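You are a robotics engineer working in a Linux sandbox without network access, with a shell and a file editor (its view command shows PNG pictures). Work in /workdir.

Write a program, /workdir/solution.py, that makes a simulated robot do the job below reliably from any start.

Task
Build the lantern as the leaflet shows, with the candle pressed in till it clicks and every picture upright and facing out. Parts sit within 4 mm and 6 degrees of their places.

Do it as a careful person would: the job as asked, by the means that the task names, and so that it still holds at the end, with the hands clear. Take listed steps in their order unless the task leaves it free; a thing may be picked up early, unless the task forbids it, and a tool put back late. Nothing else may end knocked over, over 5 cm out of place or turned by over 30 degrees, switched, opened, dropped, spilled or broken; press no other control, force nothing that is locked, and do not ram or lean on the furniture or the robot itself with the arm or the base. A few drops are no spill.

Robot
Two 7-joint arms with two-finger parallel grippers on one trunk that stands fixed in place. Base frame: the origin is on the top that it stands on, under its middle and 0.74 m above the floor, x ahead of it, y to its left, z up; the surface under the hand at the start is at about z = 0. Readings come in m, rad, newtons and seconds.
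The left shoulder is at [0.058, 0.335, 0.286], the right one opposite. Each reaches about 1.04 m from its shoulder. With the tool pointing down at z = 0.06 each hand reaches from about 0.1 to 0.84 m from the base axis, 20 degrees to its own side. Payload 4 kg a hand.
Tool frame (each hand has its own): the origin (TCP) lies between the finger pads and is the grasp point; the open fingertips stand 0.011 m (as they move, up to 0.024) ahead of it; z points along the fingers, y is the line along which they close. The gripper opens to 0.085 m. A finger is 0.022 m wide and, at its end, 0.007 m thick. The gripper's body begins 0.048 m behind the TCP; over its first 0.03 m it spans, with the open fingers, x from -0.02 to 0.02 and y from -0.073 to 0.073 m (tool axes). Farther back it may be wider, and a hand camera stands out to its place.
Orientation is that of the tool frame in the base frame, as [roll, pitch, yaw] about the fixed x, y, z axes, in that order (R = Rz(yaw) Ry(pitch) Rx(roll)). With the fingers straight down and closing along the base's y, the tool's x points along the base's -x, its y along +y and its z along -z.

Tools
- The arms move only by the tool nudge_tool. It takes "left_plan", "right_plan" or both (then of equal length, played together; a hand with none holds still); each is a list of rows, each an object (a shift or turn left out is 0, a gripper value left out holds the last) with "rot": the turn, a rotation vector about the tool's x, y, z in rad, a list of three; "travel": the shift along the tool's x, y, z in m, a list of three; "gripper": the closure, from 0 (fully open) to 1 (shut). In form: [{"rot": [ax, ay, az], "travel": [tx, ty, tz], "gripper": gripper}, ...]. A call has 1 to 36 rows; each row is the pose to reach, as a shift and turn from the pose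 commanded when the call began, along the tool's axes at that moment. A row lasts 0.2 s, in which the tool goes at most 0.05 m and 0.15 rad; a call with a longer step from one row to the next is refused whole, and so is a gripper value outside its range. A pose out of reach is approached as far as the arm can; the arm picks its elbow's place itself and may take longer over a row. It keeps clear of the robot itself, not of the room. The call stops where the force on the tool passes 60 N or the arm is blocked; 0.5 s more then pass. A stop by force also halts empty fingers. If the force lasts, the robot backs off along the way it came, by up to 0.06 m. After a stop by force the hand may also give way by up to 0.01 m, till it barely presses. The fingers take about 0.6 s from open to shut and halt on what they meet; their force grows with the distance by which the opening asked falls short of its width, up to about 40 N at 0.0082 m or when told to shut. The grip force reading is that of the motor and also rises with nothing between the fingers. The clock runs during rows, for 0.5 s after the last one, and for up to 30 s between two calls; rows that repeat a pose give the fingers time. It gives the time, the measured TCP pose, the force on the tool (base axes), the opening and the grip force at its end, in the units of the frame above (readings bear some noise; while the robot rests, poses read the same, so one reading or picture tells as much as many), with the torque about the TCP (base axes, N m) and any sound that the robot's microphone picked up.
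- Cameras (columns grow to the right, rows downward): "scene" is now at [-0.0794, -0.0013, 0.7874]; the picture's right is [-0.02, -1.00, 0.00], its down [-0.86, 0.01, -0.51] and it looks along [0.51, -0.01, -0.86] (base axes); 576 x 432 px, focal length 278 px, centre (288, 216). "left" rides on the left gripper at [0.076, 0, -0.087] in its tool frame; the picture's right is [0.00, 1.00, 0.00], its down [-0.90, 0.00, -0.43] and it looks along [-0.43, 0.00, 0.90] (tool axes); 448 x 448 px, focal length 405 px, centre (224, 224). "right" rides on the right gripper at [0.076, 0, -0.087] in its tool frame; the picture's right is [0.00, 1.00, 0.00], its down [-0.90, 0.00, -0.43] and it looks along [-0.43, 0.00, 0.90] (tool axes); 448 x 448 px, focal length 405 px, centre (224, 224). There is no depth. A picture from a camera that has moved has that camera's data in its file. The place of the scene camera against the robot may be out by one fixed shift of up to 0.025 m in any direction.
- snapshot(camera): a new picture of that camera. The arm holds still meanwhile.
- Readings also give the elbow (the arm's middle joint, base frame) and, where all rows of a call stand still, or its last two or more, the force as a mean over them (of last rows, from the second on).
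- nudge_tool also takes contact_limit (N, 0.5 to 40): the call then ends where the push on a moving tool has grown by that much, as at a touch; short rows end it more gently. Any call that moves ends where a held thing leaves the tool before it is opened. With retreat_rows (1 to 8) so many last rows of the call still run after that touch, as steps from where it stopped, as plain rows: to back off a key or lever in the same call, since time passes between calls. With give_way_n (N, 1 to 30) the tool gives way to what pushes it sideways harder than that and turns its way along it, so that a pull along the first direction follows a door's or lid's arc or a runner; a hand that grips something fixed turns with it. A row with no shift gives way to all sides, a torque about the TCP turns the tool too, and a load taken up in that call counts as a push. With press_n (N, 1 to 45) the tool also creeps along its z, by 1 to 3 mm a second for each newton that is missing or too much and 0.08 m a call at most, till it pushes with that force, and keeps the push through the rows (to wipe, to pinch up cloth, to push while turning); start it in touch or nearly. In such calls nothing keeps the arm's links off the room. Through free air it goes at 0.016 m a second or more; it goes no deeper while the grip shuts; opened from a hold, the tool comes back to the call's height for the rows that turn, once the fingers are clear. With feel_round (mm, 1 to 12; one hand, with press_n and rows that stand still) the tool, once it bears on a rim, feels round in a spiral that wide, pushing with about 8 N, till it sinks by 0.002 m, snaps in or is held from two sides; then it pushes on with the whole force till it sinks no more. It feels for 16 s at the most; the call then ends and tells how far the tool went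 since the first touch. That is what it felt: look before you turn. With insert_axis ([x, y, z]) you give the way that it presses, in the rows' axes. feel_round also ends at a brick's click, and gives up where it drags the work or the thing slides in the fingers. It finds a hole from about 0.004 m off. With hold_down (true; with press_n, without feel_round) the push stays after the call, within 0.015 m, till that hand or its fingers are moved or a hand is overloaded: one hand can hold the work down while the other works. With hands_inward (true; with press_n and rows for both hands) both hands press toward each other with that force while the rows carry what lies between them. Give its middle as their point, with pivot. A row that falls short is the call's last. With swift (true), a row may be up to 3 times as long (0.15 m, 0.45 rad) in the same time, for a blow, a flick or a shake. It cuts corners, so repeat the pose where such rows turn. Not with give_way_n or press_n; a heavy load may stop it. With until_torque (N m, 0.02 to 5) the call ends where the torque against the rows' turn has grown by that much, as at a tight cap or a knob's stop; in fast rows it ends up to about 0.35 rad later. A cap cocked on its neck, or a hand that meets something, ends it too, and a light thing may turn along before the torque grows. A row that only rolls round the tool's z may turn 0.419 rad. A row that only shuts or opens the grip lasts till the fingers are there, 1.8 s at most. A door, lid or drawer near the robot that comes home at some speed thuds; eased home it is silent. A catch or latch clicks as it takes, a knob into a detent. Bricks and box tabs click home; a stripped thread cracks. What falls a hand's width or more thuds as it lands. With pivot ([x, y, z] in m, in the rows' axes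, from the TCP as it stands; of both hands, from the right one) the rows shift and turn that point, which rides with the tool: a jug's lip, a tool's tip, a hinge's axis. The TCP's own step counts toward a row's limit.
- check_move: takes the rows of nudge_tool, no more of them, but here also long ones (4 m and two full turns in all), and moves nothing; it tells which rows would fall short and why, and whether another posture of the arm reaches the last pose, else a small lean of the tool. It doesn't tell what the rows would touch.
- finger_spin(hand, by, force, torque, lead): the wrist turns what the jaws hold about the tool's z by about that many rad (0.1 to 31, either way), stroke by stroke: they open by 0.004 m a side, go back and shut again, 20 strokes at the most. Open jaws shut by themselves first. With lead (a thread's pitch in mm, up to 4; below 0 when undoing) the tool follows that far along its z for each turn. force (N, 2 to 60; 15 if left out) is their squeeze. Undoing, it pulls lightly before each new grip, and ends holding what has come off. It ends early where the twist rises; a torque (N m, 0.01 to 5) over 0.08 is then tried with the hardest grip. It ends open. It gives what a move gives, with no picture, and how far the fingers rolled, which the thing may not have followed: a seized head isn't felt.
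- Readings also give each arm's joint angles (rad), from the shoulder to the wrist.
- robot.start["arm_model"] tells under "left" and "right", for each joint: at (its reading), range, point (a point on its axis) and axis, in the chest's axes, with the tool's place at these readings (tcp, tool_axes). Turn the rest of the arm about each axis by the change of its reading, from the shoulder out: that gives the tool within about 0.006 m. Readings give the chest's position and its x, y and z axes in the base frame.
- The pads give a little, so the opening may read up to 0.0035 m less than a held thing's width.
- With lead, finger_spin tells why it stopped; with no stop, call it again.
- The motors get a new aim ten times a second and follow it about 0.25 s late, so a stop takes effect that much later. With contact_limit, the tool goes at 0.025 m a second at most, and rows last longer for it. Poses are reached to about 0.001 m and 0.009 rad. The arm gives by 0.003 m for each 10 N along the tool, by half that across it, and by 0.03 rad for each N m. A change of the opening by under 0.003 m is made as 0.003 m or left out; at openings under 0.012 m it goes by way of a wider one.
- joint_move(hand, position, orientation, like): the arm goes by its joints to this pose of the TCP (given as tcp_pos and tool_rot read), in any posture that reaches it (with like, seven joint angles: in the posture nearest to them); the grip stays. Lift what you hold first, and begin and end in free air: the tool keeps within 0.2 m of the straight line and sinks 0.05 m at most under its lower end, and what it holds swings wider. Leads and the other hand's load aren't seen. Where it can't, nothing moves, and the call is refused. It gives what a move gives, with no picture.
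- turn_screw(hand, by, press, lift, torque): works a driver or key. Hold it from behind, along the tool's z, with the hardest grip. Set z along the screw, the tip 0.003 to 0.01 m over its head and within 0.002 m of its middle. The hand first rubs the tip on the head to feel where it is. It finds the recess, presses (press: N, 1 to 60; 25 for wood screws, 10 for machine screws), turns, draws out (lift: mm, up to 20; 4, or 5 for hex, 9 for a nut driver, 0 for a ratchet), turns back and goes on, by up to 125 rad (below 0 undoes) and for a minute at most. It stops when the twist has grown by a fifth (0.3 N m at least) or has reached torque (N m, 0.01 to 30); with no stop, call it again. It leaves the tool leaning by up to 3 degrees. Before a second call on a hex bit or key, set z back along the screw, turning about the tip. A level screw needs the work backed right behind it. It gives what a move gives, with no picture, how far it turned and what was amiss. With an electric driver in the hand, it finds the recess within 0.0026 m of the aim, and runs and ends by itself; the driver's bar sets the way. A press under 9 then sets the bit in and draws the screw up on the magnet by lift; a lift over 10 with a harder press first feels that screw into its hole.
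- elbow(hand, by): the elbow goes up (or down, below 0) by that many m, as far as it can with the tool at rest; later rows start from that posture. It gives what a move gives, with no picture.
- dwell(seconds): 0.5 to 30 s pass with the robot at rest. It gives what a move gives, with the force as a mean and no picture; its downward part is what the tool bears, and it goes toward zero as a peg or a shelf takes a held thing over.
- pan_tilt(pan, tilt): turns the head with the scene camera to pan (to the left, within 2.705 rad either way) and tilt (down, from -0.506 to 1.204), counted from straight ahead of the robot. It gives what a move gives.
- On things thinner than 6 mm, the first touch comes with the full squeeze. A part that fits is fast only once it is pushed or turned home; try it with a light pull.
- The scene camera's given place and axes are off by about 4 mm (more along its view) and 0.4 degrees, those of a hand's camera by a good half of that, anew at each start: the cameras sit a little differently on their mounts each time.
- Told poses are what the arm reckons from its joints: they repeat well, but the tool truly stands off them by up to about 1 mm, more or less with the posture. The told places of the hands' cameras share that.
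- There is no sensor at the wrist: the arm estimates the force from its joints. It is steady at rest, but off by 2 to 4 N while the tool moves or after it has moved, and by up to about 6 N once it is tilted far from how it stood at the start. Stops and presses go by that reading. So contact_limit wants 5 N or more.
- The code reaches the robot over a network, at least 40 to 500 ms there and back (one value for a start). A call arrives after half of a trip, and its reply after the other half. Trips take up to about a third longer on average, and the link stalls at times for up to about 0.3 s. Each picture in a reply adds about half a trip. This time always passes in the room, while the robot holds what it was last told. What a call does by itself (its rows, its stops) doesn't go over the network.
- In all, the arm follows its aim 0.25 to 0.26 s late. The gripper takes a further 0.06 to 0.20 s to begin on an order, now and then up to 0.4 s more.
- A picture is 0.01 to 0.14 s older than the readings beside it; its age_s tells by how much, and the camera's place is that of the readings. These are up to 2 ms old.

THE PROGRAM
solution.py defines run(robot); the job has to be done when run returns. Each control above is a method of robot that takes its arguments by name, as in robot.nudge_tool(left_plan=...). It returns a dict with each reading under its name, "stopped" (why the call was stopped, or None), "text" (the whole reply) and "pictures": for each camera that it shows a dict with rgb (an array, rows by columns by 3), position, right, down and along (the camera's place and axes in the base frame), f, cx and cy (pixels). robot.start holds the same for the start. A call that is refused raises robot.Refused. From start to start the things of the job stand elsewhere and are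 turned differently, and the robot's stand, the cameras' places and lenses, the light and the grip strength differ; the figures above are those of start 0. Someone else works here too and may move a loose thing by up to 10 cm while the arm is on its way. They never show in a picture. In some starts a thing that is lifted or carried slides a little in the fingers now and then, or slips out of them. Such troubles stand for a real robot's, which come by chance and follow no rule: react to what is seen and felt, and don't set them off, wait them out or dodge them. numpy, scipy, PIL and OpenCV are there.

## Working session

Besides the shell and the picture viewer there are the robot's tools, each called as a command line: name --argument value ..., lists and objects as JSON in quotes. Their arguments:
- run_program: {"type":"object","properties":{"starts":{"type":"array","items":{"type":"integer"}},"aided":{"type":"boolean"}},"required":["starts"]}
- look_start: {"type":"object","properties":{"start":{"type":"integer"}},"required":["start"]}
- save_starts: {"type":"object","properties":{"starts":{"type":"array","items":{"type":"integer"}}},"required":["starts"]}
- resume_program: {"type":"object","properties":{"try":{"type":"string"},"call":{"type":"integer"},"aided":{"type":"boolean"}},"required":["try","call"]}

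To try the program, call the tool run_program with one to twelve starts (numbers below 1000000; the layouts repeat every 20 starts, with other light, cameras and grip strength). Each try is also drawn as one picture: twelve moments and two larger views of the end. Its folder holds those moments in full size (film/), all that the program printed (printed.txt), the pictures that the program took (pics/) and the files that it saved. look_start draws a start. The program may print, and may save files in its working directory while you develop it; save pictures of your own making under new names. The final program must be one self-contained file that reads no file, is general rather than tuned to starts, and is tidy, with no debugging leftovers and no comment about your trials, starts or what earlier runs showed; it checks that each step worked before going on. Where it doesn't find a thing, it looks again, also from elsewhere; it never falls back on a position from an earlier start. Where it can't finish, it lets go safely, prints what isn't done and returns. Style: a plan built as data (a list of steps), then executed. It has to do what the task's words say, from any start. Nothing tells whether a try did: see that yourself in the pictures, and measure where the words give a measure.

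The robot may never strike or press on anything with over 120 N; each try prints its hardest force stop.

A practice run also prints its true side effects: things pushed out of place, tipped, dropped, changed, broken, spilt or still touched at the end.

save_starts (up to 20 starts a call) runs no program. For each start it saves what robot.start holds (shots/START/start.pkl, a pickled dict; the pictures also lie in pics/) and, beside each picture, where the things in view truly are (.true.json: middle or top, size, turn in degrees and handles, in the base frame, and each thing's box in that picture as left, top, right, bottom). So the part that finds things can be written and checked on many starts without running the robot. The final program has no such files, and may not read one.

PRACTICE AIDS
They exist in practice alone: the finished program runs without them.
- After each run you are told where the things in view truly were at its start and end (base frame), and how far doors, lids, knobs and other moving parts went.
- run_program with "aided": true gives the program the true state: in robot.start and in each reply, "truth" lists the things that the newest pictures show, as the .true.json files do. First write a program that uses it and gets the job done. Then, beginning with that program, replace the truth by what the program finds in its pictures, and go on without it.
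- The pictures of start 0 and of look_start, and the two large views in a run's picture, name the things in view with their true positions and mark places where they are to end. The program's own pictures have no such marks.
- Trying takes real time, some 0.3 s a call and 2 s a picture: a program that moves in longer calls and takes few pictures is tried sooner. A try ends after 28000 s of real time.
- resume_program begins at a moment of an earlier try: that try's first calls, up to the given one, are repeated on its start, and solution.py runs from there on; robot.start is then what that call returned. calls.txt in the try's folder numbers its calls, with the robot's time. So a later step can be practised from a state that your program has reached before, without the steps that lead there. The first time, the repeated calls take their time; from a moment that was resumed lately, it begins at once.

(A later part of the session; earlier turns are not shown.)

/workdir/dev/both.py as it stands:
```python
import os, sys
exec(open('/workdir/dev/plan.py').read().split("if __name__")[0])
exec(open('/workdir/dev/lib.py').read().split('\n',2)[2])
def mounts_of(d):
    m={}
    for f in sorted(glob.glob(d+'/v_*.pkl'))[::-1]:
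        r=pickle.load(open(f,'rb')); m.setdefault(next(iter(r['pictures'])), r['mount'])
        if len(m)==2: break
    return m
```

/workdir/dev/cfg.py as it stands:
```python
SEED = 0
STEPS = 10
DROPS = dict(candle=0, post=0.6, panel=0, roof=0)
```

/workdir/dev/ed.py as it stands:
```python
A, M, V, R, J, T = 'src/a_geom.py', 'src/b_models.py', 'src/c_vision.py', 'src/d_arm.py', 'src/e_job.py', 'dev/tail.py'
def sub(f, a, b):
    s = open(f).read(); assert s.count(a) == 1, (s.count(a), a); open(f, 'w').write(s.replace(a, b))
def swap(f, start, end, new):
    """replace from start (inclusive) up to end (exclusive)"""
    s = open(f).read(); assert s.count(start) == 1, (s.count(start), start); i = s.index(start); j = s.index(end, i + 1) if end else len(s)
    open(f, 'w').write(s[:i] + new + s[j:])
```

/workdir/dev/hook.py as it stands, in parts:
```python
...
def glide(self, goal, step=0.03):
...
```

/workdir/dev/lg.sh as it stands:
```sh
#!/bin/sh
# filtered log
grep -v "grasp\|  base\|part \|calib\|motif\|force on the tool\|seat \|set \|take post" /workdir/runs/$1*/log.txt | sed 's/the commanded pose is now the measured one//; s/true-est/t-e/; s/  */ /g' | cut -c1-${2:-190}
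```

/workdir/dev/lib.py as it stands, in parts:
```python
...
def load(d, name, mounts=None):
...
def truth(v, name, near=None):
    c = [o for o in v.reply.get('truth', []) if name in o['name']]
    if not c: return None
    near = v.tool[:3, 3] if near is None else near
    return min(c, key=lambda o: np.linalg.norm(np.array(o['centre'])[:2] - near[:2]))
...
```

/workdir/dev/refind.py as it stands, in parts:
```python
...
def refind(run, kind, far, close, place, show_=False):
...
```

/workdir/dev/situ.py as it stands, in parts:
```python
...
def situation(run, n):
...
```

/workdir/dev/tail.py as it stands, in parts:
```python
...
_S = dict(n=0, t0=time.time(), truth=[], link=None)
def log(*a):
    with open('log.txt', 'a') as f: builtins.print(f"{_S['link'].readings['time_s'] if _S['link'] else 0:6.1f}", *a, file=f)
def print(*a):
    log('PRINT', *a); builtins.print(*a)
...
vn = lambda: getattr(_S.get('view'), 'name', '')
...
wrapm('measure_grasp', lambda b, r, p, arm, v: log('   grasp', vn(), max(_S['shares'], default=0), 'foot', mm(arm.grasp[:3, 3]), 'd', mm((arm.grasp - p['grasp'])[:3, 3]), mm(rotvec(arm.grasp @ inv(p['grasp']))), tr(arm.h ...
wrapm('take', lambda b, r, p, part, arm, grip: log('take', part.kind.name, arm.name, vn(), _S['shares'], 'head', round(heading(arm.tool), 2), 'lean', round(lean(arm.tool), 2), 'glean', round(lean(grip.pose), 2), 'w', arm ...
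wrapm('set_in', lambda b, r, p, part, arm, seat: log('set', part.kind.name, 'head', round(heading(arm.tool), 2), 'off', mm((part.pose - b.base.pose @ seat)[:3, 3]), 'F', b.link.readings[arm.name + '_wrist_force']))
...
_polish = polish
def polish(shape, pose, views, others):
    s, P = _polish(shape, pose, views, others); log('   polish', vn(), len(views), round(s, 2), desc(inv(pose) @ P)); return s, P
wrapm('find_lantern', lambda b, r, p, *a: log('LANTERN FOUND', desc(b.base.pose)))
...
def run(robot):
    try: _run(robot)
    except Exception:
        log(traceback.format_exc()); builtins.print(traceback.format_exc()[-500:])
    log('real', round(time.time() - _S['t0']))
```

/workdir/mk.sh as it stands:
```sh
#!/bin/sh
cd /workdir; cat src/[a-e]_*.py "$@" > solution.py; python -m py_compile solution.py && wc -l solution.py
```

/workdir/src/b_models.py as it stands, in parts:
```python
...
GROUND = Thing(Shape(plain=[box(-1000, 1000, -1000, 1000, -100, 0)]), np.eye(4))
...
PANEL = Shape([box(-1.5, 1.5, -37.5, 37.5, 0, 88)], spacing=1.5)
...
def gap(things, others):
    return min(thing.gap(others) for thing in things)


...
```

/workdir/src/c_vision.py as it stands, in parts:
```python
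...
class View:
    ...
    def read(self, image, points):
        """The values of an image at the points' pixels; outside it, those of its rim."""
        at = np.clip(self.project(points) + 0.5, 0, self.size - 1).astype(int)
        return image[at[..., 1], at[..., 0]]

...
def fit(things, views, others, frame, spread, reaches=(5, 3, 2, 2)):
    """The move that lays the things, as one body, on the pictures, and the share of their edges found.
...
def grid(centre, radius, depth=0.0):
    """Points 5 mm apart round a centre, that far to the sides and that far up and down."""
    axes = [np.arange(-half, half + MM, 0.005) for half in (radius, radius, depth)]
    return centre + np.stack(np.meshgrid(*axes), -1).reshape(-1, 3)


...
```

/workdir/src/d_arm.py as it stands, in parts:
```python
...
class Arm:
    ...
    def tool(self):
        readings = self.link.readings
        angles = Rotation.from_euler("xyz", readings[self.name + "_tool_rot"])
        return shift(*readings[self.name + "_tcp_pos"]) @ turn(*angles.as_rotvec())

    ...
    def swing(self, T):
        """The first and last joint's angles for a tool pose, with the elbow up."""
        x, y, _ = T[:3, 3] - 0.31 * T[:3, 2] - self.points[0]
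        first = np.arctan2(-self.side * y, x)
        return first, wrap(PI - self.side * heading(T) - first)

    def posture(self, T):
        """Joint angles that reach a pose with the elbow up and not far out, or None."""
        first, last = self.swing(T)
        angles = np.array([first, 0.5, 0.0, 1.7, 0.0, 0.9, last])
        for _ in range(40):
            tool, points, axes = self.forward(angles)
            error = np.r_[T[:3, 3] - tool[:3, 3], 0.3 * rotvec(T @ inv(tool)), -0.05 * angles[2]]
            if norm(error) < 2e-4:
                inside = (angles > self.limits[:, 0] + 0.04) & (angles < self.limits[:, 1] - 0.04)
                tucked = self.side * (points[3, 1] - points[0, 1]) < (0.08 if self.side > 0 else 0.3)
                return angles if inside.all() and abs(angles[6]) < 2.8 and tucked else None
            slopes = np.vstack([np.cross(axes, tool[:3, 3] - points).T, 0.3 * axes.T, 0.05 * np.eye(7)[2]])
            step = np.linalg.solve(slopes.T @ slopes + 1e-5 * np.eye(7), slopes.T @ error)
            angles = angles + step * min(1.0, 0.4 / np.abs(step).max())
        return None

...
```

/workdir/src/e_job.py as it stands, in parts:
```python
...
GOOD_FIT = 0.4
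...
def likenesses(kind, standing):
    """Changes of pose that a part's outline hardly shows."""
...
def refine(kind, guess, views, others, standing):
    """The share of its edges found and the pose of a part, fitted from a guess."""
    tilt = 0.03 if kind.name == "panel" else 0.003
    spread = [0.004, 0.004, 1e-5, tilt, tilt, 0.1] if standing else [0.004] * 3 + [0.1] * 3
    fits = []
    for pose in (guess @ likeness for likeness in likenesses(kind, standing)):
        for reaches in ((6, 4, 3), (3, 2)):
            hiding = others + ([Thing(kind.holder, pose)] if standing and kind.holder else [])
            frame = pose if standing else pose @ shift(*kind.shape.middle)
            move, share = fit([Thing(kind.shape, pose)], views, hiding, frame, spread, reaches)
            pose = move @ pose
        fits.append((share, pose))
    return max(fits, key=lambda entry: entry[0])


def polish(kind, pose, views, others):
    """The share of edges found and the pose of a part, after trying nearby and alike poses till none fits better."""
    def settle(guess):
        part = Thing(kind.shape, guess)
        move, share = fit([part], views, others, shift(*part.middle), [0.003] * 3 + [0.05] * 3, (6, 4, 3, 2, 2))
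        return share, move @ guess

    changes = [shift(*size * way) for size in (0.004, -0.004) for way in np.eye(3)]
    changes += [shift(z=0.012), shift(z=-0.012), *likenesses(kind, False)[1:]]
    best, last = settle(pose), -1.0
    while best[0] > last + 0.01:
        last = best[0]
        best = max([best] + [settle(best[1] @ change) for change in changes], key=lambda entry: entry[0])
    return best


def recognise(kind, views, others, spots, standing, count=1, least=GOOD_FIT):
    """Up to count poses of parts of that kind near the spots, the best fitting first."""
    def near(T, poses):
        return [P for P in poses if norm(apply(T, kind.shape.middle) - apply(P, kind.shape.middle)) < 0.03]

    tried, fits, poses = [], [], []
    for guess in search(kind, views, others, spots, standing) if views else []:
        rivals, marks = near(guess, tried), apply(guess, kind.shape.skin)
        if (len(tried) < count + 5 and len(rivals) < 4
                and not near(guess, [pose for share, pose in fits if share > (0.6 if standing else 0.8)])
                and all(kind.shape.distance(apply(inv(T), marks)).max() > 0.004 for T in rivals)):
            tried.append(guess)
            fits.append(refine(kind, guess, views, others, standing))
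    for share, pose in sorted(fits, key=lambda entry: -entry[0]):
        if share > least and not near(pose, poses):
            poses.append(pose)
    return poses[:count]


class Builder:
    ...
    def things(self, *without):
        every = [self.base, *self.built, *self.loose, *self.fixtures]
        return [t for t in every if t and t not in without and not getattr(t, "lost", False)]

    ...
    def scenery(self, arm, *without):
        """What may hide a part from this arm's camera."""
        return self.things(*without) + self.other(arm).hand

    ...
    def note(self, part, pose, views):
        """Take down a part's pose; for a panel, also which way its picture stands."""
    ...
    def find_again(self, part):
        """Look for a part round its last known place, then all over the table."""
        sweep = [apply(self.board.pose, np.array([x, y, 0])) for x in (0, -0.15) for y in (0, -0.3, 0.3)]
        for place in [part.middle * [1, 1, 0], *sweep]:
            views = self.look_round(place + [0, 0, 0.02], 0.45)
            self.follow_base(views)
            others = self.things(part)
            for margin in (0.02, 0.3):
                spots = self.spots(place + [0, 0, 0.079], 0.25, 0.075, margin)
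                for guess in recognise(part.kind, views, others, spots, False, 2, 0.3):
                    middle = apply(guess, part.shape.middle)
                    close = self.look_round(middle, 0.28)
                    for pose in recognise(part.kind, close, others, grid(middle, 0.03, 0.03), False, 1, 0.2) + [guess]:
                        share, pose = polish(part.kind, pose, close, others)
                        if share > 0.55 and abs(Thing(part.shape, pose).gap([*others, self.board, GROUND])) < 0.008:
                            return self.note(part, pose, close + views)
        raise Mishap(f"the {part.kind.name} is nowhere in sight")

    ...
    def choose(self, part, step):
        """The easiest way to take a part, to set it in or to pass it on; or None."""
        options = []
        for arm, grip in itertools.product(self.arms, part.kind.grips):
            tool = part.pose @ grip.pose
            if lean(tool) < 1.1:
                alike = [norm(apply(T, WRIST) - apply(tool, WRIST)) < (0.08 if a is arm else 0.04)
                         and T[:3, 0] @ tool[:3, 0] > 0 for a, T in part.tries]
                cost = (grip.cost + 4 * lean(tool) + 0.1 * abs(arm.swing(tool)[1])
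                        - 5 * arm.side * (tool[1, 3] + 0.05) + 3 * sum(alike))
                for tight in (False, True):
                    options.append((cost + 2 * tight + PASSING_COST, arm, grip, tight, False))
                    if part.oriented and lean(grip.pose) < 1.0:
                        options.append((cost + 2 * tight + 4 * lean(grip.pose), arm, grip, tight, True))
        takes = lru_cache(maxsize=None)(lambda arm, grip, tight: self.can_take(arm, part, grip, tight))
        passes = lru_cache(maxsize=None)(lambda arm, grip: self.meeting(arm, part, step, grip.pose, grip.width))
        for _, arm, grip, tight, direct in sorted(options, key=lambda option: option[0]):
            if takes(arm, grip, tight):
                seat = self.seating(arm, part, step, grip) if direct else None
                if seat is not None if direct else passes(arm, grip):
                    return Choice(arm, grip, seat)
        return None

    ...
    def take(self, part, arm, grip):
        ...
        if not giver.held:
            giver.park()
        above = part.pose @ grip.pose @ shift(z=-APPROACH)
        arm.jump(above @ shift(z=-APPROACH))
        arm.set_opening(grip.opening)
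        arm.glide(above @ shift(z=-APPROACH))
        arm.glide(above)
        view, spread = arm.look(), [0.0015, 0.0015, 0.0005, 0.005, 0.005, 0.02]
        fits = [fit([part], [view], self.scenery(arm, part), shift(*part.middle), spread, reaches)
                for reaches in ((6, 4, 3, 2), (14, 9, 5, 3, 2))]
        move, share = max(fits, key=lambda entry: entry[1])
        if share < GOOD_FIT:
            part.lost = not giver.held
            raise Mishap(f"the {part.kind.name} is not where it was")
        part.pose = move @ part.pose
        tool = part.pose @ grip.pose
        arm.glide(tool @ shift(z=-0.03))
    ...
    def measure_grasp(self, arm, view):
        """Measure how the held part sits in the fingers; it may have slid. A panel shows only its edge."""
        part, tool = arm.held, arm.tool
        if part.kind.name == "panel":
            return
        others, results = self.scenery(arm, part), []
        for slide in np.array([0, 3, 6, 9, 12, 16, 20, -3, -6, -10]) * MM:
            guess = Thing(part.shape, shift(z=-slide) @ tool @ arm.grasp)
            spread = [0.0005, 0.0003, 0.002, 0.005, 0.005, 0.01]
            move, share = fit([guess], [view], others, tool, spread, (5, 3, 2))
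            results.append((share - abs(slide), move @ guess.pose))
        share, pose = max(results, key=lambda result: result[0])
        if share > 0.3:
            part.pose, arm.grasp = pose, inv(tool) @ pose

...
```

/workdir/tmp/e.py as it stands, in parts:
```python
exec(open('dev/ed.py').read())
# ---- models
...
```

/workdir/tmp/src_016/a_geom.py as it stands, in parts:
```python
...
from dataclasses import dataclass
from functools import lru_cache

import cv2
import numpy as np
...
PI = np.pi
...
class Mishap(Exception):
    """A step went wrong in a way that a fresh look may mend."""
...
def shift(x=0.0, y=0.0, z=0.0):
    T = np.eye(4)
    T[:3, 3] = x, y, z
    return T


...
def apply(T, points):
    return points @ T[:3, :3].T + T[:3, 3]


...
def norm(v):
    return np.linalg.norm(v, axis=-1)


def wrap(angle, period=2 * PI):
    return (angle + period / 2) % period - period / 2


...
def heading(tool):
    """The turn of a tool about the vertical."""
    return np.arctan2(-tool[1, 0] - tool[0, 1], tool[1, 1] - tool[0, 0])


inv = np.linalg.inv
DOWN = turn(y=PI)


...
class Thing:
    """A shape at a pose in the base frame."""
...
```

```bash
cd /workdir; python - <<'EOF'
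exec(open('dev/ed.py').read())
swap(J, 'def polish(', 'def recognise(', '''def best_fit(shape, guesses, views, others, spread, reaches):
    """The share of edges found and the pose of the shape's best fit from any of the guessed poses."""
    fits = []
    for guess in guesses:
        thing = Thing(shape, guess)
        move, share = fit([thing], views, others, shift(*thing.middle), spread, reaches)
        fits.append((share, move @ guess))
    return max(fits, key=first)


def polish(kind, pose, views, others):
    """The share of edges found and the pose of a part, after trying nearby and alike poses till none fits better."""
    changes = [shift(*size * way) for size in (0.004, -0.004) for way in np.eye(3)]
    changes += [likeness @ shift(z=z) for likeness in likenesses(kind, False) for z in (0, 0.015, -0.015)]
    share, last = 0.0, -1.0
    while share > last + 0.01:
        last, guesses = share, [pose @ change for change in changes]
        share, pose = best_fit(kind.shape, guesses, views, others, [0.003] * 3 + [0.05] * 3, (6, 4, 3, 2, 2))
    return share, pose


''')
sub(J, '''                    for pose in recognise(part.kind, close, others, grid(middle, 0.03, 0.03), False, 1, 0.2) + [guess]:
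                        share, pose = polish(part.kind, pose, close, others)
                        if share > 0.55 and abs(Thing(part.shape, pose).gap([*others, self.board, GROUND])) < 0.008:
                            return self.note(part, pose, close + views)
''', '''                    poses = [guess, *recognise(part.kind, close, others, grid(middle, 0.03, 0.03), False, 1, 0.2)]
                    share, pose = max((polish(part.kind, pose, close, others) for pose in poses), key=first)
                    if share > 0.55 and abs(Thing(part.shape, pose).gap([*others, self.board, GROUND])) < 0.008:
                        return self.note(part, pose, close + views)
''')
swap(J, "        fits = [fit([part], [view], self.scenery(arm, part)", "        tool = part.pose @ grip.pose\n        arm.glide(tool @ shift(z=-0.03))", '''        guesses = [shift(*aside * above[:3, 1]) @ part.pose for aside in (0, 0.003, -0.003)]
        share, pose = max((best_fit(part.shape, guesses, [view], self.scenery(arm, part), spread, reaches)
                           for reaches in ((6, 4, 3, 2), (14, 9, 5, 3, 2))), key=first)
        if share < GOOD_FIT:
            part.lost = not giver.held
            raise Mishap(f"the {part.kind.name} is not where it was")
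        part.pose = pose
''')
s = open(J).read()
for a in ("key=lambda entry: entry[0]", "key=lambda result: result[0]", "key=lambda option: option[0]"): s = s.replace(a, "key=first")
s = s.replace("sorted(fits, key=lambda entry: -entry[0])", "sorted(fits, key=first, reverse=True)")
open(J, 'w').write(s)
sub(A, "inv = np.linalg.inv\n", "inv = np.linalg.inv\nfirst = itemgetter(0)\n")
sub(A, "from functools import lru_cache\n", "from functools import lru_cache\nfrom operator import itemgetter\n")
s = open(R).read()
s = s.replace("first = np.arctan2(-self.side * y, x)\n        return first, wrap(PI - self.side * heading(T) - first)", "shoulder = np.arctan2(-self.side * y, x)\n        return shoulder, wrap(PI - self.side * heading(T) - shoulder)")
s = s.replace("first, last = self.swing(T)\n        angles = np.array([first, 0.5, 0.0, 1.7, 0.0, 0.9, last])", "shoulder, wrist = self.swing(T)\n        angles = np.array([shoulder, 0.5, 0.0, 1.7, 0.0, 0.9, wrist])")
open(R, 'w').write(s)
EOF
python dev/refind.py; grep -n "first" src/*.py | cut -c1-150
cat > tmp/t2.py <<'EOF'
import re
exec(open('/workdir/dev/refind.py').read().split("if __name__ == '__main__':\n    refind")[0])
run='018_start26'; d='/workdir/runs/'+run
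for f in sorted(glob.glob(d+'/v_*.pkl')):
    n=f[-7:-4]; v=load(d,n)
    if v.reply['why']!='take': continue
    b,_=situation(run,n); part=min(b.loose,key=lambda p:norm((p.middle-v.tool[:3,3])[:2]))
    if part.kind.name!='panel': continue
    spread=[0.0015, 0.0015, 0.0005, 0.005, 0.005, 0.02]
    out=[]
    for a in (0,0.003,-0.003):
        for re_ in ((6,4,3,2),(14,9,5,3,2)):
            s,P=best_fit(PANEL,[shift(*a*v.tool[:3,1])@part.pose],[v],b.things(part),spread,re_); out.append((round(s,2),round(1000*apply(P,np.array([0,0,0.078]))[0],1).item()))
    t=truth(v,'panel'); print(n,out,t['centre'],t['tilt'])
EOF
python tmp/t2.py
```

```text
018_start21 far [(array([304.,   1., 105.]), array([ 0.03,  0.  , -1.  ])), (array([306.,   3.,  66.]), array([0.04, 0.12, 0.99]))] 17
  close 0.76 [304.   1.  88.] [-0.02  0.    1.  ] [0.304, 0.002, 0.088] 0.0004 37
  close 0.76 [304.   1.  88.] [-0.02  0.    1.  ] [0.304, 0.002, 0.088] 0.0004 46
  close 0.44 [302.   1.  66.] [ 0.09 -0.    1.  ] [0.304, 0.002, 0.088] -0.0128 76
  close 0.45 [306.   7.  99.] [-0.02 -0.01  1.  ] [0.304, 0.002, 0.088] 0.001 96
src/a_geom.py:84:first = itemgetter(0)
src/c_vision.py:178:    """Likely poses of a part with its middle near one of the spots, best first, by its colour in the pictures."""
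src/d_arm.py:73:        """The first and last joint's angles for a tool pose, with the elbow up."""
src/e_job.py:86:    return max(fits, key=first)
src/e_job.py:96:    return max(fits, key=first)
src/e_job.py:111:    """Up to count poses of parts of that kind near the spots, the best fitting first."""
src/e_job.py:123:    for share, pose in sorted(fits, key=first, reverse=True):
src/e_job.py:271:                    share, pose = max((polish(part.kind, pose, close, others) for pose in poses), key=first)
src/e_job.py:376:        for _, arm, grip, tight, direct in sorted(options, key=first):
src/e_job.py:398:                           for reaches in ((6, 4, 3, 2), (14, 9, 5, 3, 2))), key=first)
src/e_job.py:429:        share, pose = max(results, key=first)
src/e_job.py:571:        share, pose = max(results, key=first)
063 [(0.4, 396.9), (0.4, 396.8), (0.44, 398.2), (0.45, 398.2), (0.68, 394.1), (0.68, 394.1)] [0.395, -0.25, 0.052] 0
070 [(0.86, 394.3), (0.86, 394.3), (0.53, 391.1), (0.53, 391.1), (0.55, 397.5), (0.55, 397.5)] [0.395, -0.25, 0.052] 0
080 [(0.48, 267.2), (0.47, 267.2), (0.4, 269.3), (0.51, 267.1), (0.73, 264.2), (0.72, 264.2)] [0.265, -0.25, 0.052] 0
086 [(0.35, 397.2), (0.35, 397.2), (0.73, 394.2), (0.69, 394.5), (0.41, 398.9), (0.37, 397.5)] [0.395, -0.375, 0.052] 0
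093 [(0.88, 394.7), (0.88, 394.7), (0.55, 397.9), (0.55, 397.9), (0.51, 391.5), (0.47, 393.1)] [0.395, -0.375, 0.052] 0
103 [(0.38, 267.5), (0.39, 267.5), (0.68, 264.5), (0.63, 264.8), (0.47, 269.2), (0.36, 267.8)] [0.265, -0.375, 0.052] 0
110 [(0.94, 264.6), (0.94, 264.6), (0.54, 267.8), (0.54, 267.8), (0.59, 261.5), (0.9, 264.7)] [0.265, -0.375, 0.052] 0
```

```bash
cd /workdir; python - <<'EOF'
exec(open('dev/ed.py').read())
sub(T, "def polish(shape, pose, views, others):\n    s, P = _polish(shape, pose, views, others)", "def polish(kind, pose, views, others):\n    s, P = _polish(kind, pose, views, others)")
sub(T, "log('take', part.kind.name, arm.name, vn(), _S['shares'],", "log('take', part.kind.name, arm.name, vn(), max(_S['shares']),")
sub(T, "builtins.print(traceback.format_exc()[-500:])", "builtins.print(traceback.format_exc()[-90:])")
sub(T, "log(traceback.format_exc());", "log(traceback.format_exc()[-(60 if 'TimeoutError' in traceback.format_exc() else 1500):]);")
open('dev/cfg.py', 'w').write("SEED = 0\nSTEPS = 10\nDROPS = dict(candle=0, post=0.0, panel=0.6, roof=0.6)\n")
open('dev/lg.sh', 'w').write('''#!/bin/sh
# filtered log
grep -v "grasp\\|  base\\|part \\|calib\\|motif\\|force on the tool\\|seat \\|set \\|take .*glean 0.0 \\|STEP\\|framed True\\|board\\|heard: snap" /workdir/runs/$1*/log.txt | sed 's/the commanded pose is now the measured one//; s/true-est/t-e/; s/  */ /g' | cut -c1-${2:-190}
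''')
EOF
./mk.sh dev/tail.py dev/cfg.py dev/hook.py
```

```text
1604 solution.py
```

run_program --starts '[27,28,29,30,31,32]' --aided true

```text
start 27: the program ran to its end; ended at 1108 s after 410 calls; force stops 0; side effects: none; picture: runs/019_start27/film.png
truly, at the start (base frame, m): grooved post middle [0.275, 0.175, 0.062], turned -90.0 degrees; grooved post middle [0.275, 0.25, 0.062], turned -90.0 degrees; grooved post middle [0.395, 0.175, 0.062], turned -90.0 degrees; grooved post middle [0.395, 0.25, 0.062], turned -90.0 degrees; picture panel middle [0.266, -0.25, 0.052], turned -90.0 degrees; picture panel middle [0.266, -0.375, 0.052], turned -90.0 degrees; picture panel middle [0.396, -0.25, 0.052], turned -90.0 degrees; picture panel middle [0.396, -0.375, 0.052], turned -90.0 degrees; lantern roof middle [0.415, 0.07, 0.042], turned -90.0 degrees; electric candle middle [0.26, 0.05, 0.035], turned -90.0 degrees; lantern leaflet middle [0.635, -0.18, 0.133], turned -90.0 degrees; lantern base middle [0.335, -0.09, 0.025], turned -90.0 degrees; lantern kit board middle [0.345, -0.09, 0.013], turned -90.0 degrees
truly, at the end (base frame, m): grooved post middle [0.377, -0.131, 0.07], turned 90.0 degrees; grooved post middle [0.293, -0.048, 0.07], turned -180.0 degrees; grooved post middle [0.291, -0.13, 0.071], turned -90.0 degrees; grooved post middle [0.377, -0.047, 0.07], turned 180.0 degrees; picture panel middle [0.325, -0.16, 0.035], turned 105.0 degrees; picture panel middle [0.267, -0.375, 0.052], turned -90.0 degrees; picture panel middle [0.377, -0.089, 0.078], turned 90.0 degrees; picture panel middle [0.397, -0.375, 0.052], turned -90.0 degrees; lantern roof middle [0.415, 0.07, 0.042], turned -90.0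 degrees; electric candle middle [0.335, -0.089, 0.061], turned -45.0 degrees
back panel: the panel slipped out of the right hand.
left panel: the panel slipped out of the right hand.
left panel: no hand could get at the panel.
left panel: no hand could get at the panel.
left panel: no hand could get at the panel.
left panel: no hand could get at the panel.
left panel: no hand could get at the panel.
Stopped: left panel failed 6 times. Not done: left panel, right panel, front panel, roof.

start 28: the program ran to its end; ended at 1514 s after 524 calls; force stops 0; side effects: none; picture: runs/019_start28/film.png
truly, at the start (base frame, m): grooved post middle [0.225, 0.225, 0.062], turned -90.0 degrees; grooved post middle [0.225, 0.3, 0.062], turned -90.0 degrees; grooved post middle [0.345, 0.225, 0.062], turned -90.0 degrees; grooved post middle [0.345, 0.3, 0.062], turned -90.0 degrees; picture panel middle [0.216, -0.2, 0.052], turned -90.0 degrees; picture panel middle [0.217, -0.325, 0.052], turned -90.0 degrees; picture panel middle [0.346, -0.2, 0.052], turned -90.0 degrees; picture panel middle [0.347, -0.325, 0.052], turned -90.0 degrees; lantern roof middle [0.365, 0.12, 0.042], turned -90.0 degrees; electric candle middle [0.21, 0.1, 0.035], turned -90.0 degrees; lantern leaflet middle [0.56, -0.129, 0.133], turned -90.0 degrees; lantern base middle [0.285, -0.04, 0.025], turned -90.0 degrees; lantern kit board middle [0.295, -0.04, 0.013], turned -90.0 degrees
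truly, at the end (base frame, m): grooved post middle [0.241, -0.079, 0.07], turned -92.0 degrees; grooved post middle [0.243, 0.005, 0.07], turned 178.0 degrees; grooved post middle [0.325, -0.081, 0.07], turned 89.0 degrees; grooved post middle [0.327, 0.003, 0.07], turned 179.0 degrees; picture panel middle [0.285, 0.004, 0.078], turned 179.0 degrees; picture panel middle [0.218, -0.325, 0.052], turned -90.0 degrees; picture panel middle [0.326, -0.04, 0.078], turned 88.0 degrees; picture panel middle [0.28, -0.196, 0.01], turned 2.0 degrees; lantern roof middle [0.365, 0.12, 0.042], turned -90.0 degrees; electric candle middle [0.284, -0.038, 0.061], turned -47.0 degrees; lantern base middle [0.284, -0.038, 0.025], turned -92.0 degrees; lantern kit board middle [0.295, -0.04, 0.013], turned -90.0 degrees
left panel: the panel slipped out of the right hand.
left panel: it does not sit as it should.
right panel: the panel slipped out of the right hand.
right panel: the hands could not pass the panel over.
right panel: the panel slipped out of the right hand.
right panel: the hands could not pass the panel over.
While clearing the hands, the panel slipped out of the right hand.
right panel: the hands could not pass the panel over.
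right panel: the hands could not pass the panel over.
Stopped: right panel failed 6 times. Not done: right panel, front panel, roof.

start 29: the program ran to its end; ended at 1044 s after 483 calls; force stops 0; side effects: none; picture: runs/019_start29/film.png
truly, at the start (base frame, m): grooved post middle [0.225, 0.225, 0.062], turned -90.0 degrees; grooved post middle [0.225, 0.3, 0.062], turned -90.0 degrees; grooved post middle [0.345, 0.225, 0.062], turned -90.0 degrees; grooved post middle [0.345, 0.3, 0.062], turned -90.0 degrees; picture panel middle [0.216, -0.2, 0.052], turned -90.0 degrees; picture panel middle [0.217, -0.325, 0.052], turned -90.0 degrees; picture panel middle [0.346, -0.2, 0.052], turned -90.0 degrees; picture panel middle [0.347, -0.325, 0.052], turned -90.0 degrees; lantern roof middle [0.365, 0.12, 0.042], turned -90.0 degrees; electric candle middle [0.21, 0.1, 0.035], turned -90.0 degrees; lantern leaflet middle [0.567, -0.147, 0.133], turned -91.0 degrees; lantern base middle [0.285, -0.04, 0.025], turned -90.0 degrees; lantern kit board middle [0.295, -0.04, 0.013], turned -90.0 degrees
truly, at the end (base frame, m): grooved post middle [0.243, 0.003, 0.07], turned -179.0 degrees; grooved post middle [0.243, -0.081, 0.07], turned -90.0 degrees; picture panel middle [0.243, -0.039, 0.078], turned -90.0 degrees; lantern roof middle [0.285, -0.04, 0.15], turned -90.0 degrees; lantern base middle [0.285, -0.04, 0.025], turned -90.0 degrees; lantern kit board middle [0.295, -0.04, 0.013], turned -90.0 degrees
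right panel: the panel slipped out of the right hand.
front panel: the panel slipped out of the left hand.
front panel: the hands could not pass the panel over.
roof: the roof slipped out of the left hand.
The lantern is built.

start 30: the program ran to its end; ended at 1380 s after 508 calls; force stops 0; side effects: none; picture: runs/019_start30/film.png
truly, at the start (base frame, m): grooved post middle [0.275, 0.175, 0.062], turned -90.0 degrees; grooved post middle [0.275, 0.25, 0.062], turned -90.0 degrees; grooved post middle [0.395, 0.175, 0.062], turned -90.0 degrees; grooved post middle [0.395, 0.25, 0.062], turned -90.0 degrees; picture panel middle [0.267, -0.25, 0.052], turned -90.0 degrees; picture panel middle [0.267, -0.375, 0.052], turned -90.0 degrees; picture panel middle [0.397, -0.25, 0.052], turned -90.0 degrees; picture panel middle [0.397, -0.375, 0.052], turned -90.0 degrees; lantern roof middle [0.415, 0.07, 0.042], turned -90.0 degrees; electric candle middle [0.26, 0.05, 0.035], turned -90.0 degrees; lantern leaflet middle [0.625, -0.09, 0.133], turned -90.0 degrees; lantern base middle [0.335, -0.09, 0.025], turned -90.0 degrees; lantern kit board middle [0.345, -0.09, 0.013], turned -90.0 degrees
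truly, at the end (base frame, m): grooved post middle [0.293, -0.132, 0.07], turned -90.0 degrees; grooved post middle [0.293, -0.048, 0.07], turned -180.0 degrees; grooved post middle [0.377, -0.132, 0.07], turned 90.0 degrees; grooved post middle [0.377, -0.048, 0.07], turned 180.0 degrees; picture panel middle [0.334, -0.048, 0.078], turned -180.0 degrees; picture panel middle [0.32, -0.253, 0.01], turned 2.0 degrees; picture panel middle [0.377, -0.09, 0.078], turned 90.0 degrees; picture panel middle [0.335, -0.132, 0.078], turned 0.0 degrees; lantern roof middle [0.415, 0.07, 0.042], turned -90.0 degrees; electric candle middle [0.335, -0.09, 0.061], turned -45.0 degrees
back panel: the panel slipped out of the right hand.
front panel: the panel slipped out of the right hand.
front panel: the left arm fell short: stopped in row 3 (left hand): the held thing left the tool; the commanded pose is now the measured one.
While clearing the hands, the panel slipped out of the left hand.
front panel: the fingers missed the panel.
front panel: the fingers missed the panel.
front panel: the hands could not pass the panel over.
front panel: the panel slipped out of the right hand.
Stopped: front panel failed 6 times. Not done: front panel, roof.

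start 31: the program ran to its end; ended at 1548 s after 518 calls; force stops 0; side effects: none; picture: runs/019_start31/film.png
truly, at the start (base frame, m): grooved post middle [0.225, 0.225, 0.062], turned -90.0 degrees; grooved post middle [0.225, 0.3, 0.062], turned -90.0 degrees; grooved post middle [0.345, 0.225, 0.062], turned -90.0 degrees; grooved post middle [0.345, 0.3, 0.062], turned -90.0 degrees; picture panel middle [0.216, -0.2, 0.052], turned -90.0 degrees; picture panel middle [0.217, -0.325, 0.052], turned -90.0 degrees; picture panel middle [0.346, -0.2, 0.052], turned -90.0 degrees; picture panel middle [0.347, -0.325, 0.052], turned -90.0 degrees; lantern roof middle [0.365, 0.12, 0.042], turned -90.0 degrees; electric candle middle [0.21, 0.1, 0.035], turned -90.0 degrees; lantern leaflet middle [0.575, -0.04, 0.133], turned -90.0 degrees; lantern base middle [0.285, -0.04, 0.025], turned -90.0 degrees; lantern kit board middle [0.295, -0.04, 0.013], turned -90.0 degrees
truly, at the end (base frame, m): grooved post middle [0.327, -0.082, 0.07], turned 89.0 degrees; grooved post middle [0.327, 0.002, 0.07], turned -180.0 degrees; grooved post middle [0.243, -0.082, 0.07], turned -90.0 degrees; grooved post middle [0.243, 0.002, 0.07], turned 180.0 degrees; picture panel middle [0.365, 0.237, 0.023], turned -137.0 degrees; picture panel middle [0.327, -0.04, 0.078], turned 90.0 degrees; picture panel middle [0.285, -0.082, 0.078], turned 0.0 degrees; lantern roof middle [0.365, 0.12, 0.042], turned -90.0 degrees; electric candle middle [0.285, -0.04, 0.061], turned -45.0 degrees; lantern leaflet middle [0.575, -0.04, 0.133], turned -90.0 degrees; lantern base middle [0.285, -0.04, 0.025], turned -90.0 degrees; lantern kit board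 middle [0.295, -0.04, 0.013], turned -90.0 degrees
left panel: the panel slipped out of the right hand.
right panel: the panel slipped out of the right hand.
front panel: the panel slipped out of the left hand.
front panel: the right arm fell short: out of reach.
front panel: the right arm fell short: out of reach.
front panel: the right arm fell short: out of reach.
front panel: the right arm fell short: out of reach.
front panel: the right arm fell short: out of reach.
Stopped: front panel failed 6 times. Not done: front panel, roof.

start 32: the program ran to its end; ended at 889 s after 397 calls; force stops 0; side effects: none; picture: runs/019_start32/film.png
truly, at the start (base frame, m): grooved post middle [0.275, 0.175, 0.062], turned -90.0 degrees; grooved post middle [0.275, 0.25, 0.062], turned -90.0 degrees; grooved post middle [0.395, 0.175, 0.062], turned -90.0 degrees; grooved post middle [0.395, 0.25, 0.062], turned -90.0 degrees; picture panel middle [0.267, -0.25, 0.052], turned -90.0 degrees; picture panel middle [0.267, -0.375, 0.052], turned -90.0 degrees; picture panel middle [0.397, -0.25, 0.052], turned -90.0 degrees; picture panel middle [0.397, -0.375, 0.052], turned -90.0 degrees; lantern roof middle [0.415, 0.07, 0.042], turned -90.0 degrees; electric candle middle [0.26, 0.05, 0.035], turned -90.0 degrees; lantern leaflet middle [0.625, -0.09, 0.133], turned -90.0 degrees; lantern base middle [0.335, -0.09, 0.025], turned -90.0 degrees; lantern kit board middle [0.345, -0.09, 0.013], turned -90.0 degrees
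truly, at the end (base frame, m): grooved post middle [0.293, -0.048, 0.07], turned 180.0 degrees; grooved post middle [0.293, -0.132, 0.07], turned -90.0 degrees; picture panel middle [0.293, -0.09, 0.078], turned -90.0 degrees; lantern roof middle [0.337, -0.091, 0.15], turned 0.0 degrees; lantern base middle [0.335, -0.09, 0.025], turned -90.0 degrees
roof: the roof slipped out of the left hand.
roof: the hands could not pass the roof over.
The lantern is built.
```

```bash
cd /workdir; for s in 27 28 29; do echo == $s; sh dev/lg.sh 019_start$s 175 | grep -v "polish .* 3 0.[789]" | sed 's/ r\[[^]]*\] up/ up/'; done
```

```text
== 27
 338.5 DROP panel row 17 at [ 381.7 -128. 221.6] 0.0
 338.5 PRINT back panel: the panel slipped out of the right hand.
 389.6 found panel 049 0.77 [ 358.3 -150.8 28.5] up [0.63 0.05 0.78] x [ 0.12 0.98 -0.17] True | t-e [1.2 0.4 0.2] tilt 39 yaw 166.0 63
 417.2 take panel right 050 0.74 head 2.98 lean 0.44 glean 0.25 w 0.0027 28.6 [ 358.3 -150.3 28.7] r[0.421 0.603 1.328] | t-e [1.1 0. 0.1] tilt 39 yaw 166.0
 488.4 nudge_tool None ['heard: thud']
 490.5 DROP panel row 4 at [ 297.4 -156.1 222.1] 0.0
 490.5 PRINT left panel: the panel slipped out of the right hand.
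 537.3 polish 067 3 0.69 [ 0.8 0.8 -0.6] r[-0.004 -0. -0.005]
 537.3 polish 067 3 0.69 [-0. 0. 0.1] r[0.001 0. 0. ]
 537.3 found panel 067 0.75 [ 367.6 -145.9 41.3] up [-0.98 -0.18 -0.01] x [-0.15 0.86 -0.49] False | t-e [ 0.7 -0.2 -0. ] tilt 90 yaw 100.0 61
 616.6 DISLODGED [array([ 324.1, -194. , 260.8]), array([380. , 260.1, 300. ])]
 616.6 PRINT left panel: no hand could get at the panel.
 661.7 polish 077 3 0.69 [-0.2 0.3 0.3] r[-0.004 -0. 0.005]
 661.7 polish 077 3 0.68 [-0. -0. 0.] r[-0.001 0. 0. ]
 661.7 found panel 077 0.73 [ 280.8 -161. 41.3] up [0.99 0.17 0. ] x [ 0.15 -0.86 0.49] False | t-e [ 0.8 -0.4 -0.5] tilt 90 yaw 100.0 64
 741.5 DISLODGED [array([ 323.9, -194. , 260.9]), array([380. , 260.1, 300. ])]
 741.5 PRINT left panel: no hand could get at the panel.
 786.9 found panel 087 0.79 [ 282.1 -169. 36.8] up [0.97 0.25 0. ] x [ 0.19 -0.74 0.65] False | t-e [ 1.3 0. -0. ] tilt 90 yaw 105.0 61
 863.2 DISLODGED [array([ 324.4, -197.8, 260.3]), array([380. , 260.1, 300. ])]
 863.2 PRINT left panel: no hand could get at the panel.
 908.3 polish 097 3 0.69 [ 0.8 -0.3 0.1] r[-0.002 -0.009 0.002]
 908.3 polish 097 3 0.69 [-0. 0. 0.] r[0. 0.001 0. ]
 908.3 found panel 097 0.79 [ 281.8 -168.9 36.5] up [0.97 0.24 0.01] x [-0.17 0.73 -0.66] False | t-e [1.5 0.5 0. ] tilt 90 yaw 104.0 62
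 983.7 DISLODGED [array([ 324.1, -198.1, 260. ]), array([380. , 260.1, 300. ])]
 983.7 PRINT left panel: no hand could get at the panel.
1028.7 found panel 107 0.78 [ 281.3 -170.5 35.6] up [0.97 0.26 0.01] x [-0.18 0.7 -0.69] False | t-e [1.2 0.2 0. ] tilt 90 yaw 105.0 67
1104.3 DISLODGED [array([ 323.6, -199.7, 260.1]), array([380. , 260.1, 300. ])]
1104.3 PRINT left panel: no hand could get at the panel.
1104.3 PRINT Stopped: left panel failed 6 times. Not done: left panel, right panel, front panel, roof.
1108.1 real 1245
== 28
 215.9 take post left 022 0.88 head 3.14 lean 0.12 glean 0.12 w 0.016 33.8 [225.2 224.7 7.9] r[ 0.007 -0.003 -3.141] | t-e [0. 0.2 0.4] tilt 0 yaw -90.0
 305.0 take post left 032 0.86 head 3.13 lean 0.25 glean 0.25 w 0.016 34.3 [225.1 299.6 8. ] r[-0.006 0.004 3.139] | t-e [0.1 0.3 0.3] tilt 0 yaw -90.0
 432.3 take panel right 048 0.89 head -1.57 lean 0.13 glean 0.12 w 0.0028 28.1 [ 215.3 -199.7 8.3] r[0.052 0.003 3.14 ] | t-e [ 0.2 -0.4 -0.3] tilt 2 yaw -90.0
 442.4 DROP panel row 11 at [279.7 -12.5 221.7] 0.0
 442.4 PRINT left panel: the panel slipped out of the right hand.
 525.7 found panel 059 0.86 [269.1 -7.2 33.6] up [-0.03 0.07 1. ] x [-0.39 0.92 -0.07] True | t-e [-0.9 0.3 0.5] tilt 4 yaw -157.0 74
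 525.7 choose left cost 1.3 [ -0. -14. 80.] r[-2.221 2.221 0. ] w 0.003 1
 641.1 PRESSED panel
 672.4 framed False [0.44] [0.015, 0.005]
 672.4 PRINT left panel: it does not sit as it should.
 700.9 framed False [0.43] [0.014, 0.006]
 758.2 found panel 083 0.88 [287.5 1. 34. ] up [-0. 0.02 1. ] x [-0.02 1. -0.02] True | t-e [-0.5 0.2 0. ] tilt 1 yaw -179.0 69
 840.5 nudge_tool None ['heard: thud']
 843.1 DROP panel row 9 at [ 293.3 -118.2 221.7] 0.0
 843.1 PRINT right panel: the panel slipped out of the right hand.
 899.3 found panel 097 0.8 [ 268.6 -116.3 44.7] up [-0.89 0.46 -0. ] x [-0.44 -0.87 0.23] True | t-e [-0.5 1.2 0.4] tilt 90 yaw 63.0 61
 899.3 choose right pass cost 2.0 [-0. 46. 76.] r[ 1.209 1.209 -1.209] w 0.003 24
 963.8 take panel right 098 0.92 head 2.67 lean 0.23 glean 1.57 w 0.0028 28.6 [ 268.1 -116.2 44.8] r[ 0.735 -1.601 -1.387] | t-e [-0. 1. 0.3] tilt 90 yaw 63.0
 965.3 PRINT right panel: the hands could not pass the panel over.
 986.1 PUT DOWN
1036.8 polish 104 3 0.25 [-1.7 74.6 27.1] r[1.295 0.013 0.016]
1069.0 polish 107 3 0.37 [-5.1 4.5 2.5] r[-0.063 -0.009 -0.093]
1069.0 polish 107 3 0.28 [ 2.6 -0.9 6.4] r[-0.035 -0.067 0.146]
1114.6 found panel 110 0.85 [ 264.6 -452. 10.1] up [ 0.89 -0.45 -0.1 ] x [-0.09 0.04 -0.99] False | t-e [ 0.3 -0.2 -0.7] tilt 84 yaw -117.0 163
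1114.6 choose right pass cost 2.07 [-10.7 0. 44. ] r[ 2.221 -0. 2.221] w 0.075 1
1149.1 take panel right 111 0.74 head 2.67 lean 0.1 glean 1.57 w 0.0744 33.5 [ 264.7 -452.2 9.7] r[ 0.389 1.642 -0.356] | t-e [ 0.3 0. -0.1] tilt 84 yaw -117.0
1160.3 joint_move stopped (right hand): the held thing left the tool; ['heard: thud']
1160.3 PRINT right panel: the panel slipped out of the right hand.
1208.6 found panel 117 0.85 [ 395.1 -174.5 17.4] up [-0.5 0.87 -0.01] x [-0.17 -0.1 -0.98] False | t-e [ 0.7 0.3 -0.2] tilt 90 yaw 30.0 62
1208.6 choose right pass cost 2.07 [-10.7 0. 44. ] r[0. 1.571 0. ] w 0.075 0
1239.7 take panel right 118 0.77 head 2.09 lean 0.19 glean 1.57 w 0.0748 33.3 [ 394.9 -174.6 16.8] r[-1.528 1.106 1.714] | t-e [0.8 0.4 0.3] tilt 90 yaw 30.0
1241.2 PRINT right panel: the hands could not pass the panel over.
1245.9 nudge_tool stopped in row 1 (right hand): the held thing left the tool; []
1245.9 PRINT While clearing the hands, the panel slipped out of the right hand.
1303.9 found panel 124 0.85 [ 397.5 -174.2 17.4] up [-0.51 0.86 -0.01] x [-0.16 -0.1 -0.98] False | t-e [-0.1 0.4 -0. ] tilt 90 yaw 31.0 67
1303.9 choose right pass cost 2.34 [-13. 0. 40.7] r[ 1.927 -0. 2.481] w 0.075 1
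1341.6 take panel right 125 0.92 head -1.06 lean 0.3 glean 1.82 w 0.0744 33.7 [ 397.9 -173.2 17.5] r[-1.554 1.095 1.715] | t-e [-0.3 -0.6 0.1] tilt 90 yaw 31.0
1366.8 polish 129 4 0.62 [-0.8 -1.4 -0.4] r[-0.019 0.024 0.007]
1381.1 PRINT right panel: the hands could not pass the panel over.
1401.6 PUT DOWN
1449.8 found panel 135 0.87 [ 282.3 -241.2 10.3] up [-0.03 1. -0.01] x [ 0. -0.01 -1. ] False | t-e [0. 0.2 0.3] tilt 90 yaw 2.0 54
1449.8 choose right pass cost 2.07 [-10.7 0. 44. ] r[ 2.221 -0. 2.221] w 0.075 1
1487.6 take panel right 136 0.72 head -1.54 lean 0.01 glean 1.57 w 0.0744 33.8 [ 282.5 -241.2 9.8] r[-1.239 1.204 1.225] | t-e [-0.2 0.3 0.7] tilt 90 yaw 2.0
1489.1 PRINT right panel: the hands could not pass the panel over.
1506.8 PUT DOWN
1508.7 PRINT Stopped: right panel failed 6 times. Not done: right panel, front panel, roof.
1513.6 real 1654
== 29
 227.1 take post left 027 0.87 head 3.14 lean 0.12 glean 0.12 w 0.016 31.2 [225.7 224.8 7.8] r[-0.006 0.002 3.139] | t-e [-0.5 0.1 0.5] tilt 0 yaw -90.0
 275.9 take post left 032 0.87 head 3.14 lean 0.25 glean 0.25 w 0.016 31.1 [225.5 299.7 7.9] r[-0.007 0.003 3.138] | t-e [-0.2 0.2 0.4] tilt 0 yaw -90.0
 383.9 take panel right 048 0.9 head -1.57 lean 0.12 glean 0.12 w 0.0028 26.2 [ 215.1 -198.8 8.2] r[-0.053 0. -3.139] | t-e [ 0.4 -1.2 -0.2] tilt 2 yaw -90.0
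 425.1 nudge_tool None ['heard: thud']
 427.2 DROP panel row 0 at [ 338.9 -286.2 221.7] 0.0
 427.2 PRINT right panel: the panel slipped out of the right hand.
 472.1 found panel 061 0.86 [ 352. -313.5 9.2] up [ 1. -0.03 0.01] x [-0.01 -0. 1. ] True | t-e [ 0. -1. 0.5] tilt 90 yaw -92.0 60
 472.1 choose right pass cost 2.07 [10.7 0. 44. ] r[-0. -1.571 -0. ] w 0.075 1
 503.1 take panel right 062 0.76 head 3.11 lean 0.01 glean 1.57 w 0.0743 30.3 [ 351.9 -313.7 8.8] r[ 2.2 -0.038 2.212] | t-e [ 0.1 -0.9 1. ] tilt 90 yaw -92.0
 530.3 polish 066 4 0.7 [ 1.8 1.6 -0.3] r[-0.001 -0.008 -0.004]
 609.0 take panel left 073 0.73 head 1.57 lean 0.11 glean 0.12 w 0.0028 25.5 [ 213.8 -324.7 8.1] r[ 0.037 -0.009 3.14 ] | t-e [ 0.1 -0. -0.1] tilt 0 yaw -90.0
 617.9 DROP panel row 8 at [243.4 -40.1 281.9] 0.0
 617.9 PRINT front panel: the panel slipped out of the left hand.
 673.8 found panel 084 0.84 [235.4 -85.4 37.2] up [-0.95 -0.02 -0.31] x [-0.31 -0.01 0.95] False | t-e [-0.7 0.3 0.6] tilt 109 yaw -89.0 61
 673.8 choose right pass cost 2.94 [13. 0. 16.7] r[ 0. -1.321 0. ] w 0.075 6
 716.5 take panel right 085 0.9 head 0.02 lean 0.08 glean 1.82 w 0.0748 30.5 [234.3 -84.2 38. ] r[ 0.024 -1.897 0.014] | t-e [ 0.4 -0.9 0.1] tilt 109 yaw -89.0
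 717.7 PRINT front panel: the hands could not pass the panel over.
 735.8 PUT DOWN
 773.4 found panel 091 0.86 [195.5 211.6 9.5] up [-1. -0.05 0. ] x [0. 0. 1.] False | t-e [-0.5 0.6 0.4] tilt 90 yaw -87.0 52
 773.4 choose left pass cost 2.63 [14.3 -0. 36.2] r[-1.603 0. 2.702] w 0.075 12
 807.3 take panel left 092 0.76 head -3.09 lean 0.5 glean 2.07 w 0.0743 31.1 [194.9 212. 8.9] r[ 0.039 -1.566 0.039] | t-e [0.1 0.2 0.9] tilt 90 yaw -87.0
 830.9 polish 096 4 0.69 [ 1. 0.2 -0.7] r[-0.001 -0.006 -0.002]
 864.4 polish 100 4 0.69 [-0.4 -1. -0. ] r[-0.004 0.006 0.003]
 943.5 nudge_tool None ['heard: thud']
 945.6 DROP roof row 3 at [335.1 58.9 208.8] 0.0
 945.6 PRINT roof: the roof slipped out of the left hand.
 993.4 found roof 114 0.83 [357.3 63.1 21.1] up [0.1 0.21 0.97] x [-0.9 0.43 -0. ] True | t-e [-0.6 0.8 0.3] tilt 14 yaw -115.0 76
1024.9 take roof left 115 0.89 head 1.13 lean 0.12 glean 0.12 w 0.0216 30.5 [357.4 62.5 21.8] r[0.071 0.322 2.68 ] | t-e [-0.8 1.3 -0.4] tilt 14 yaw -115.0
1040.2 PRINT The lantern is built.
1043.9 real 1253
```

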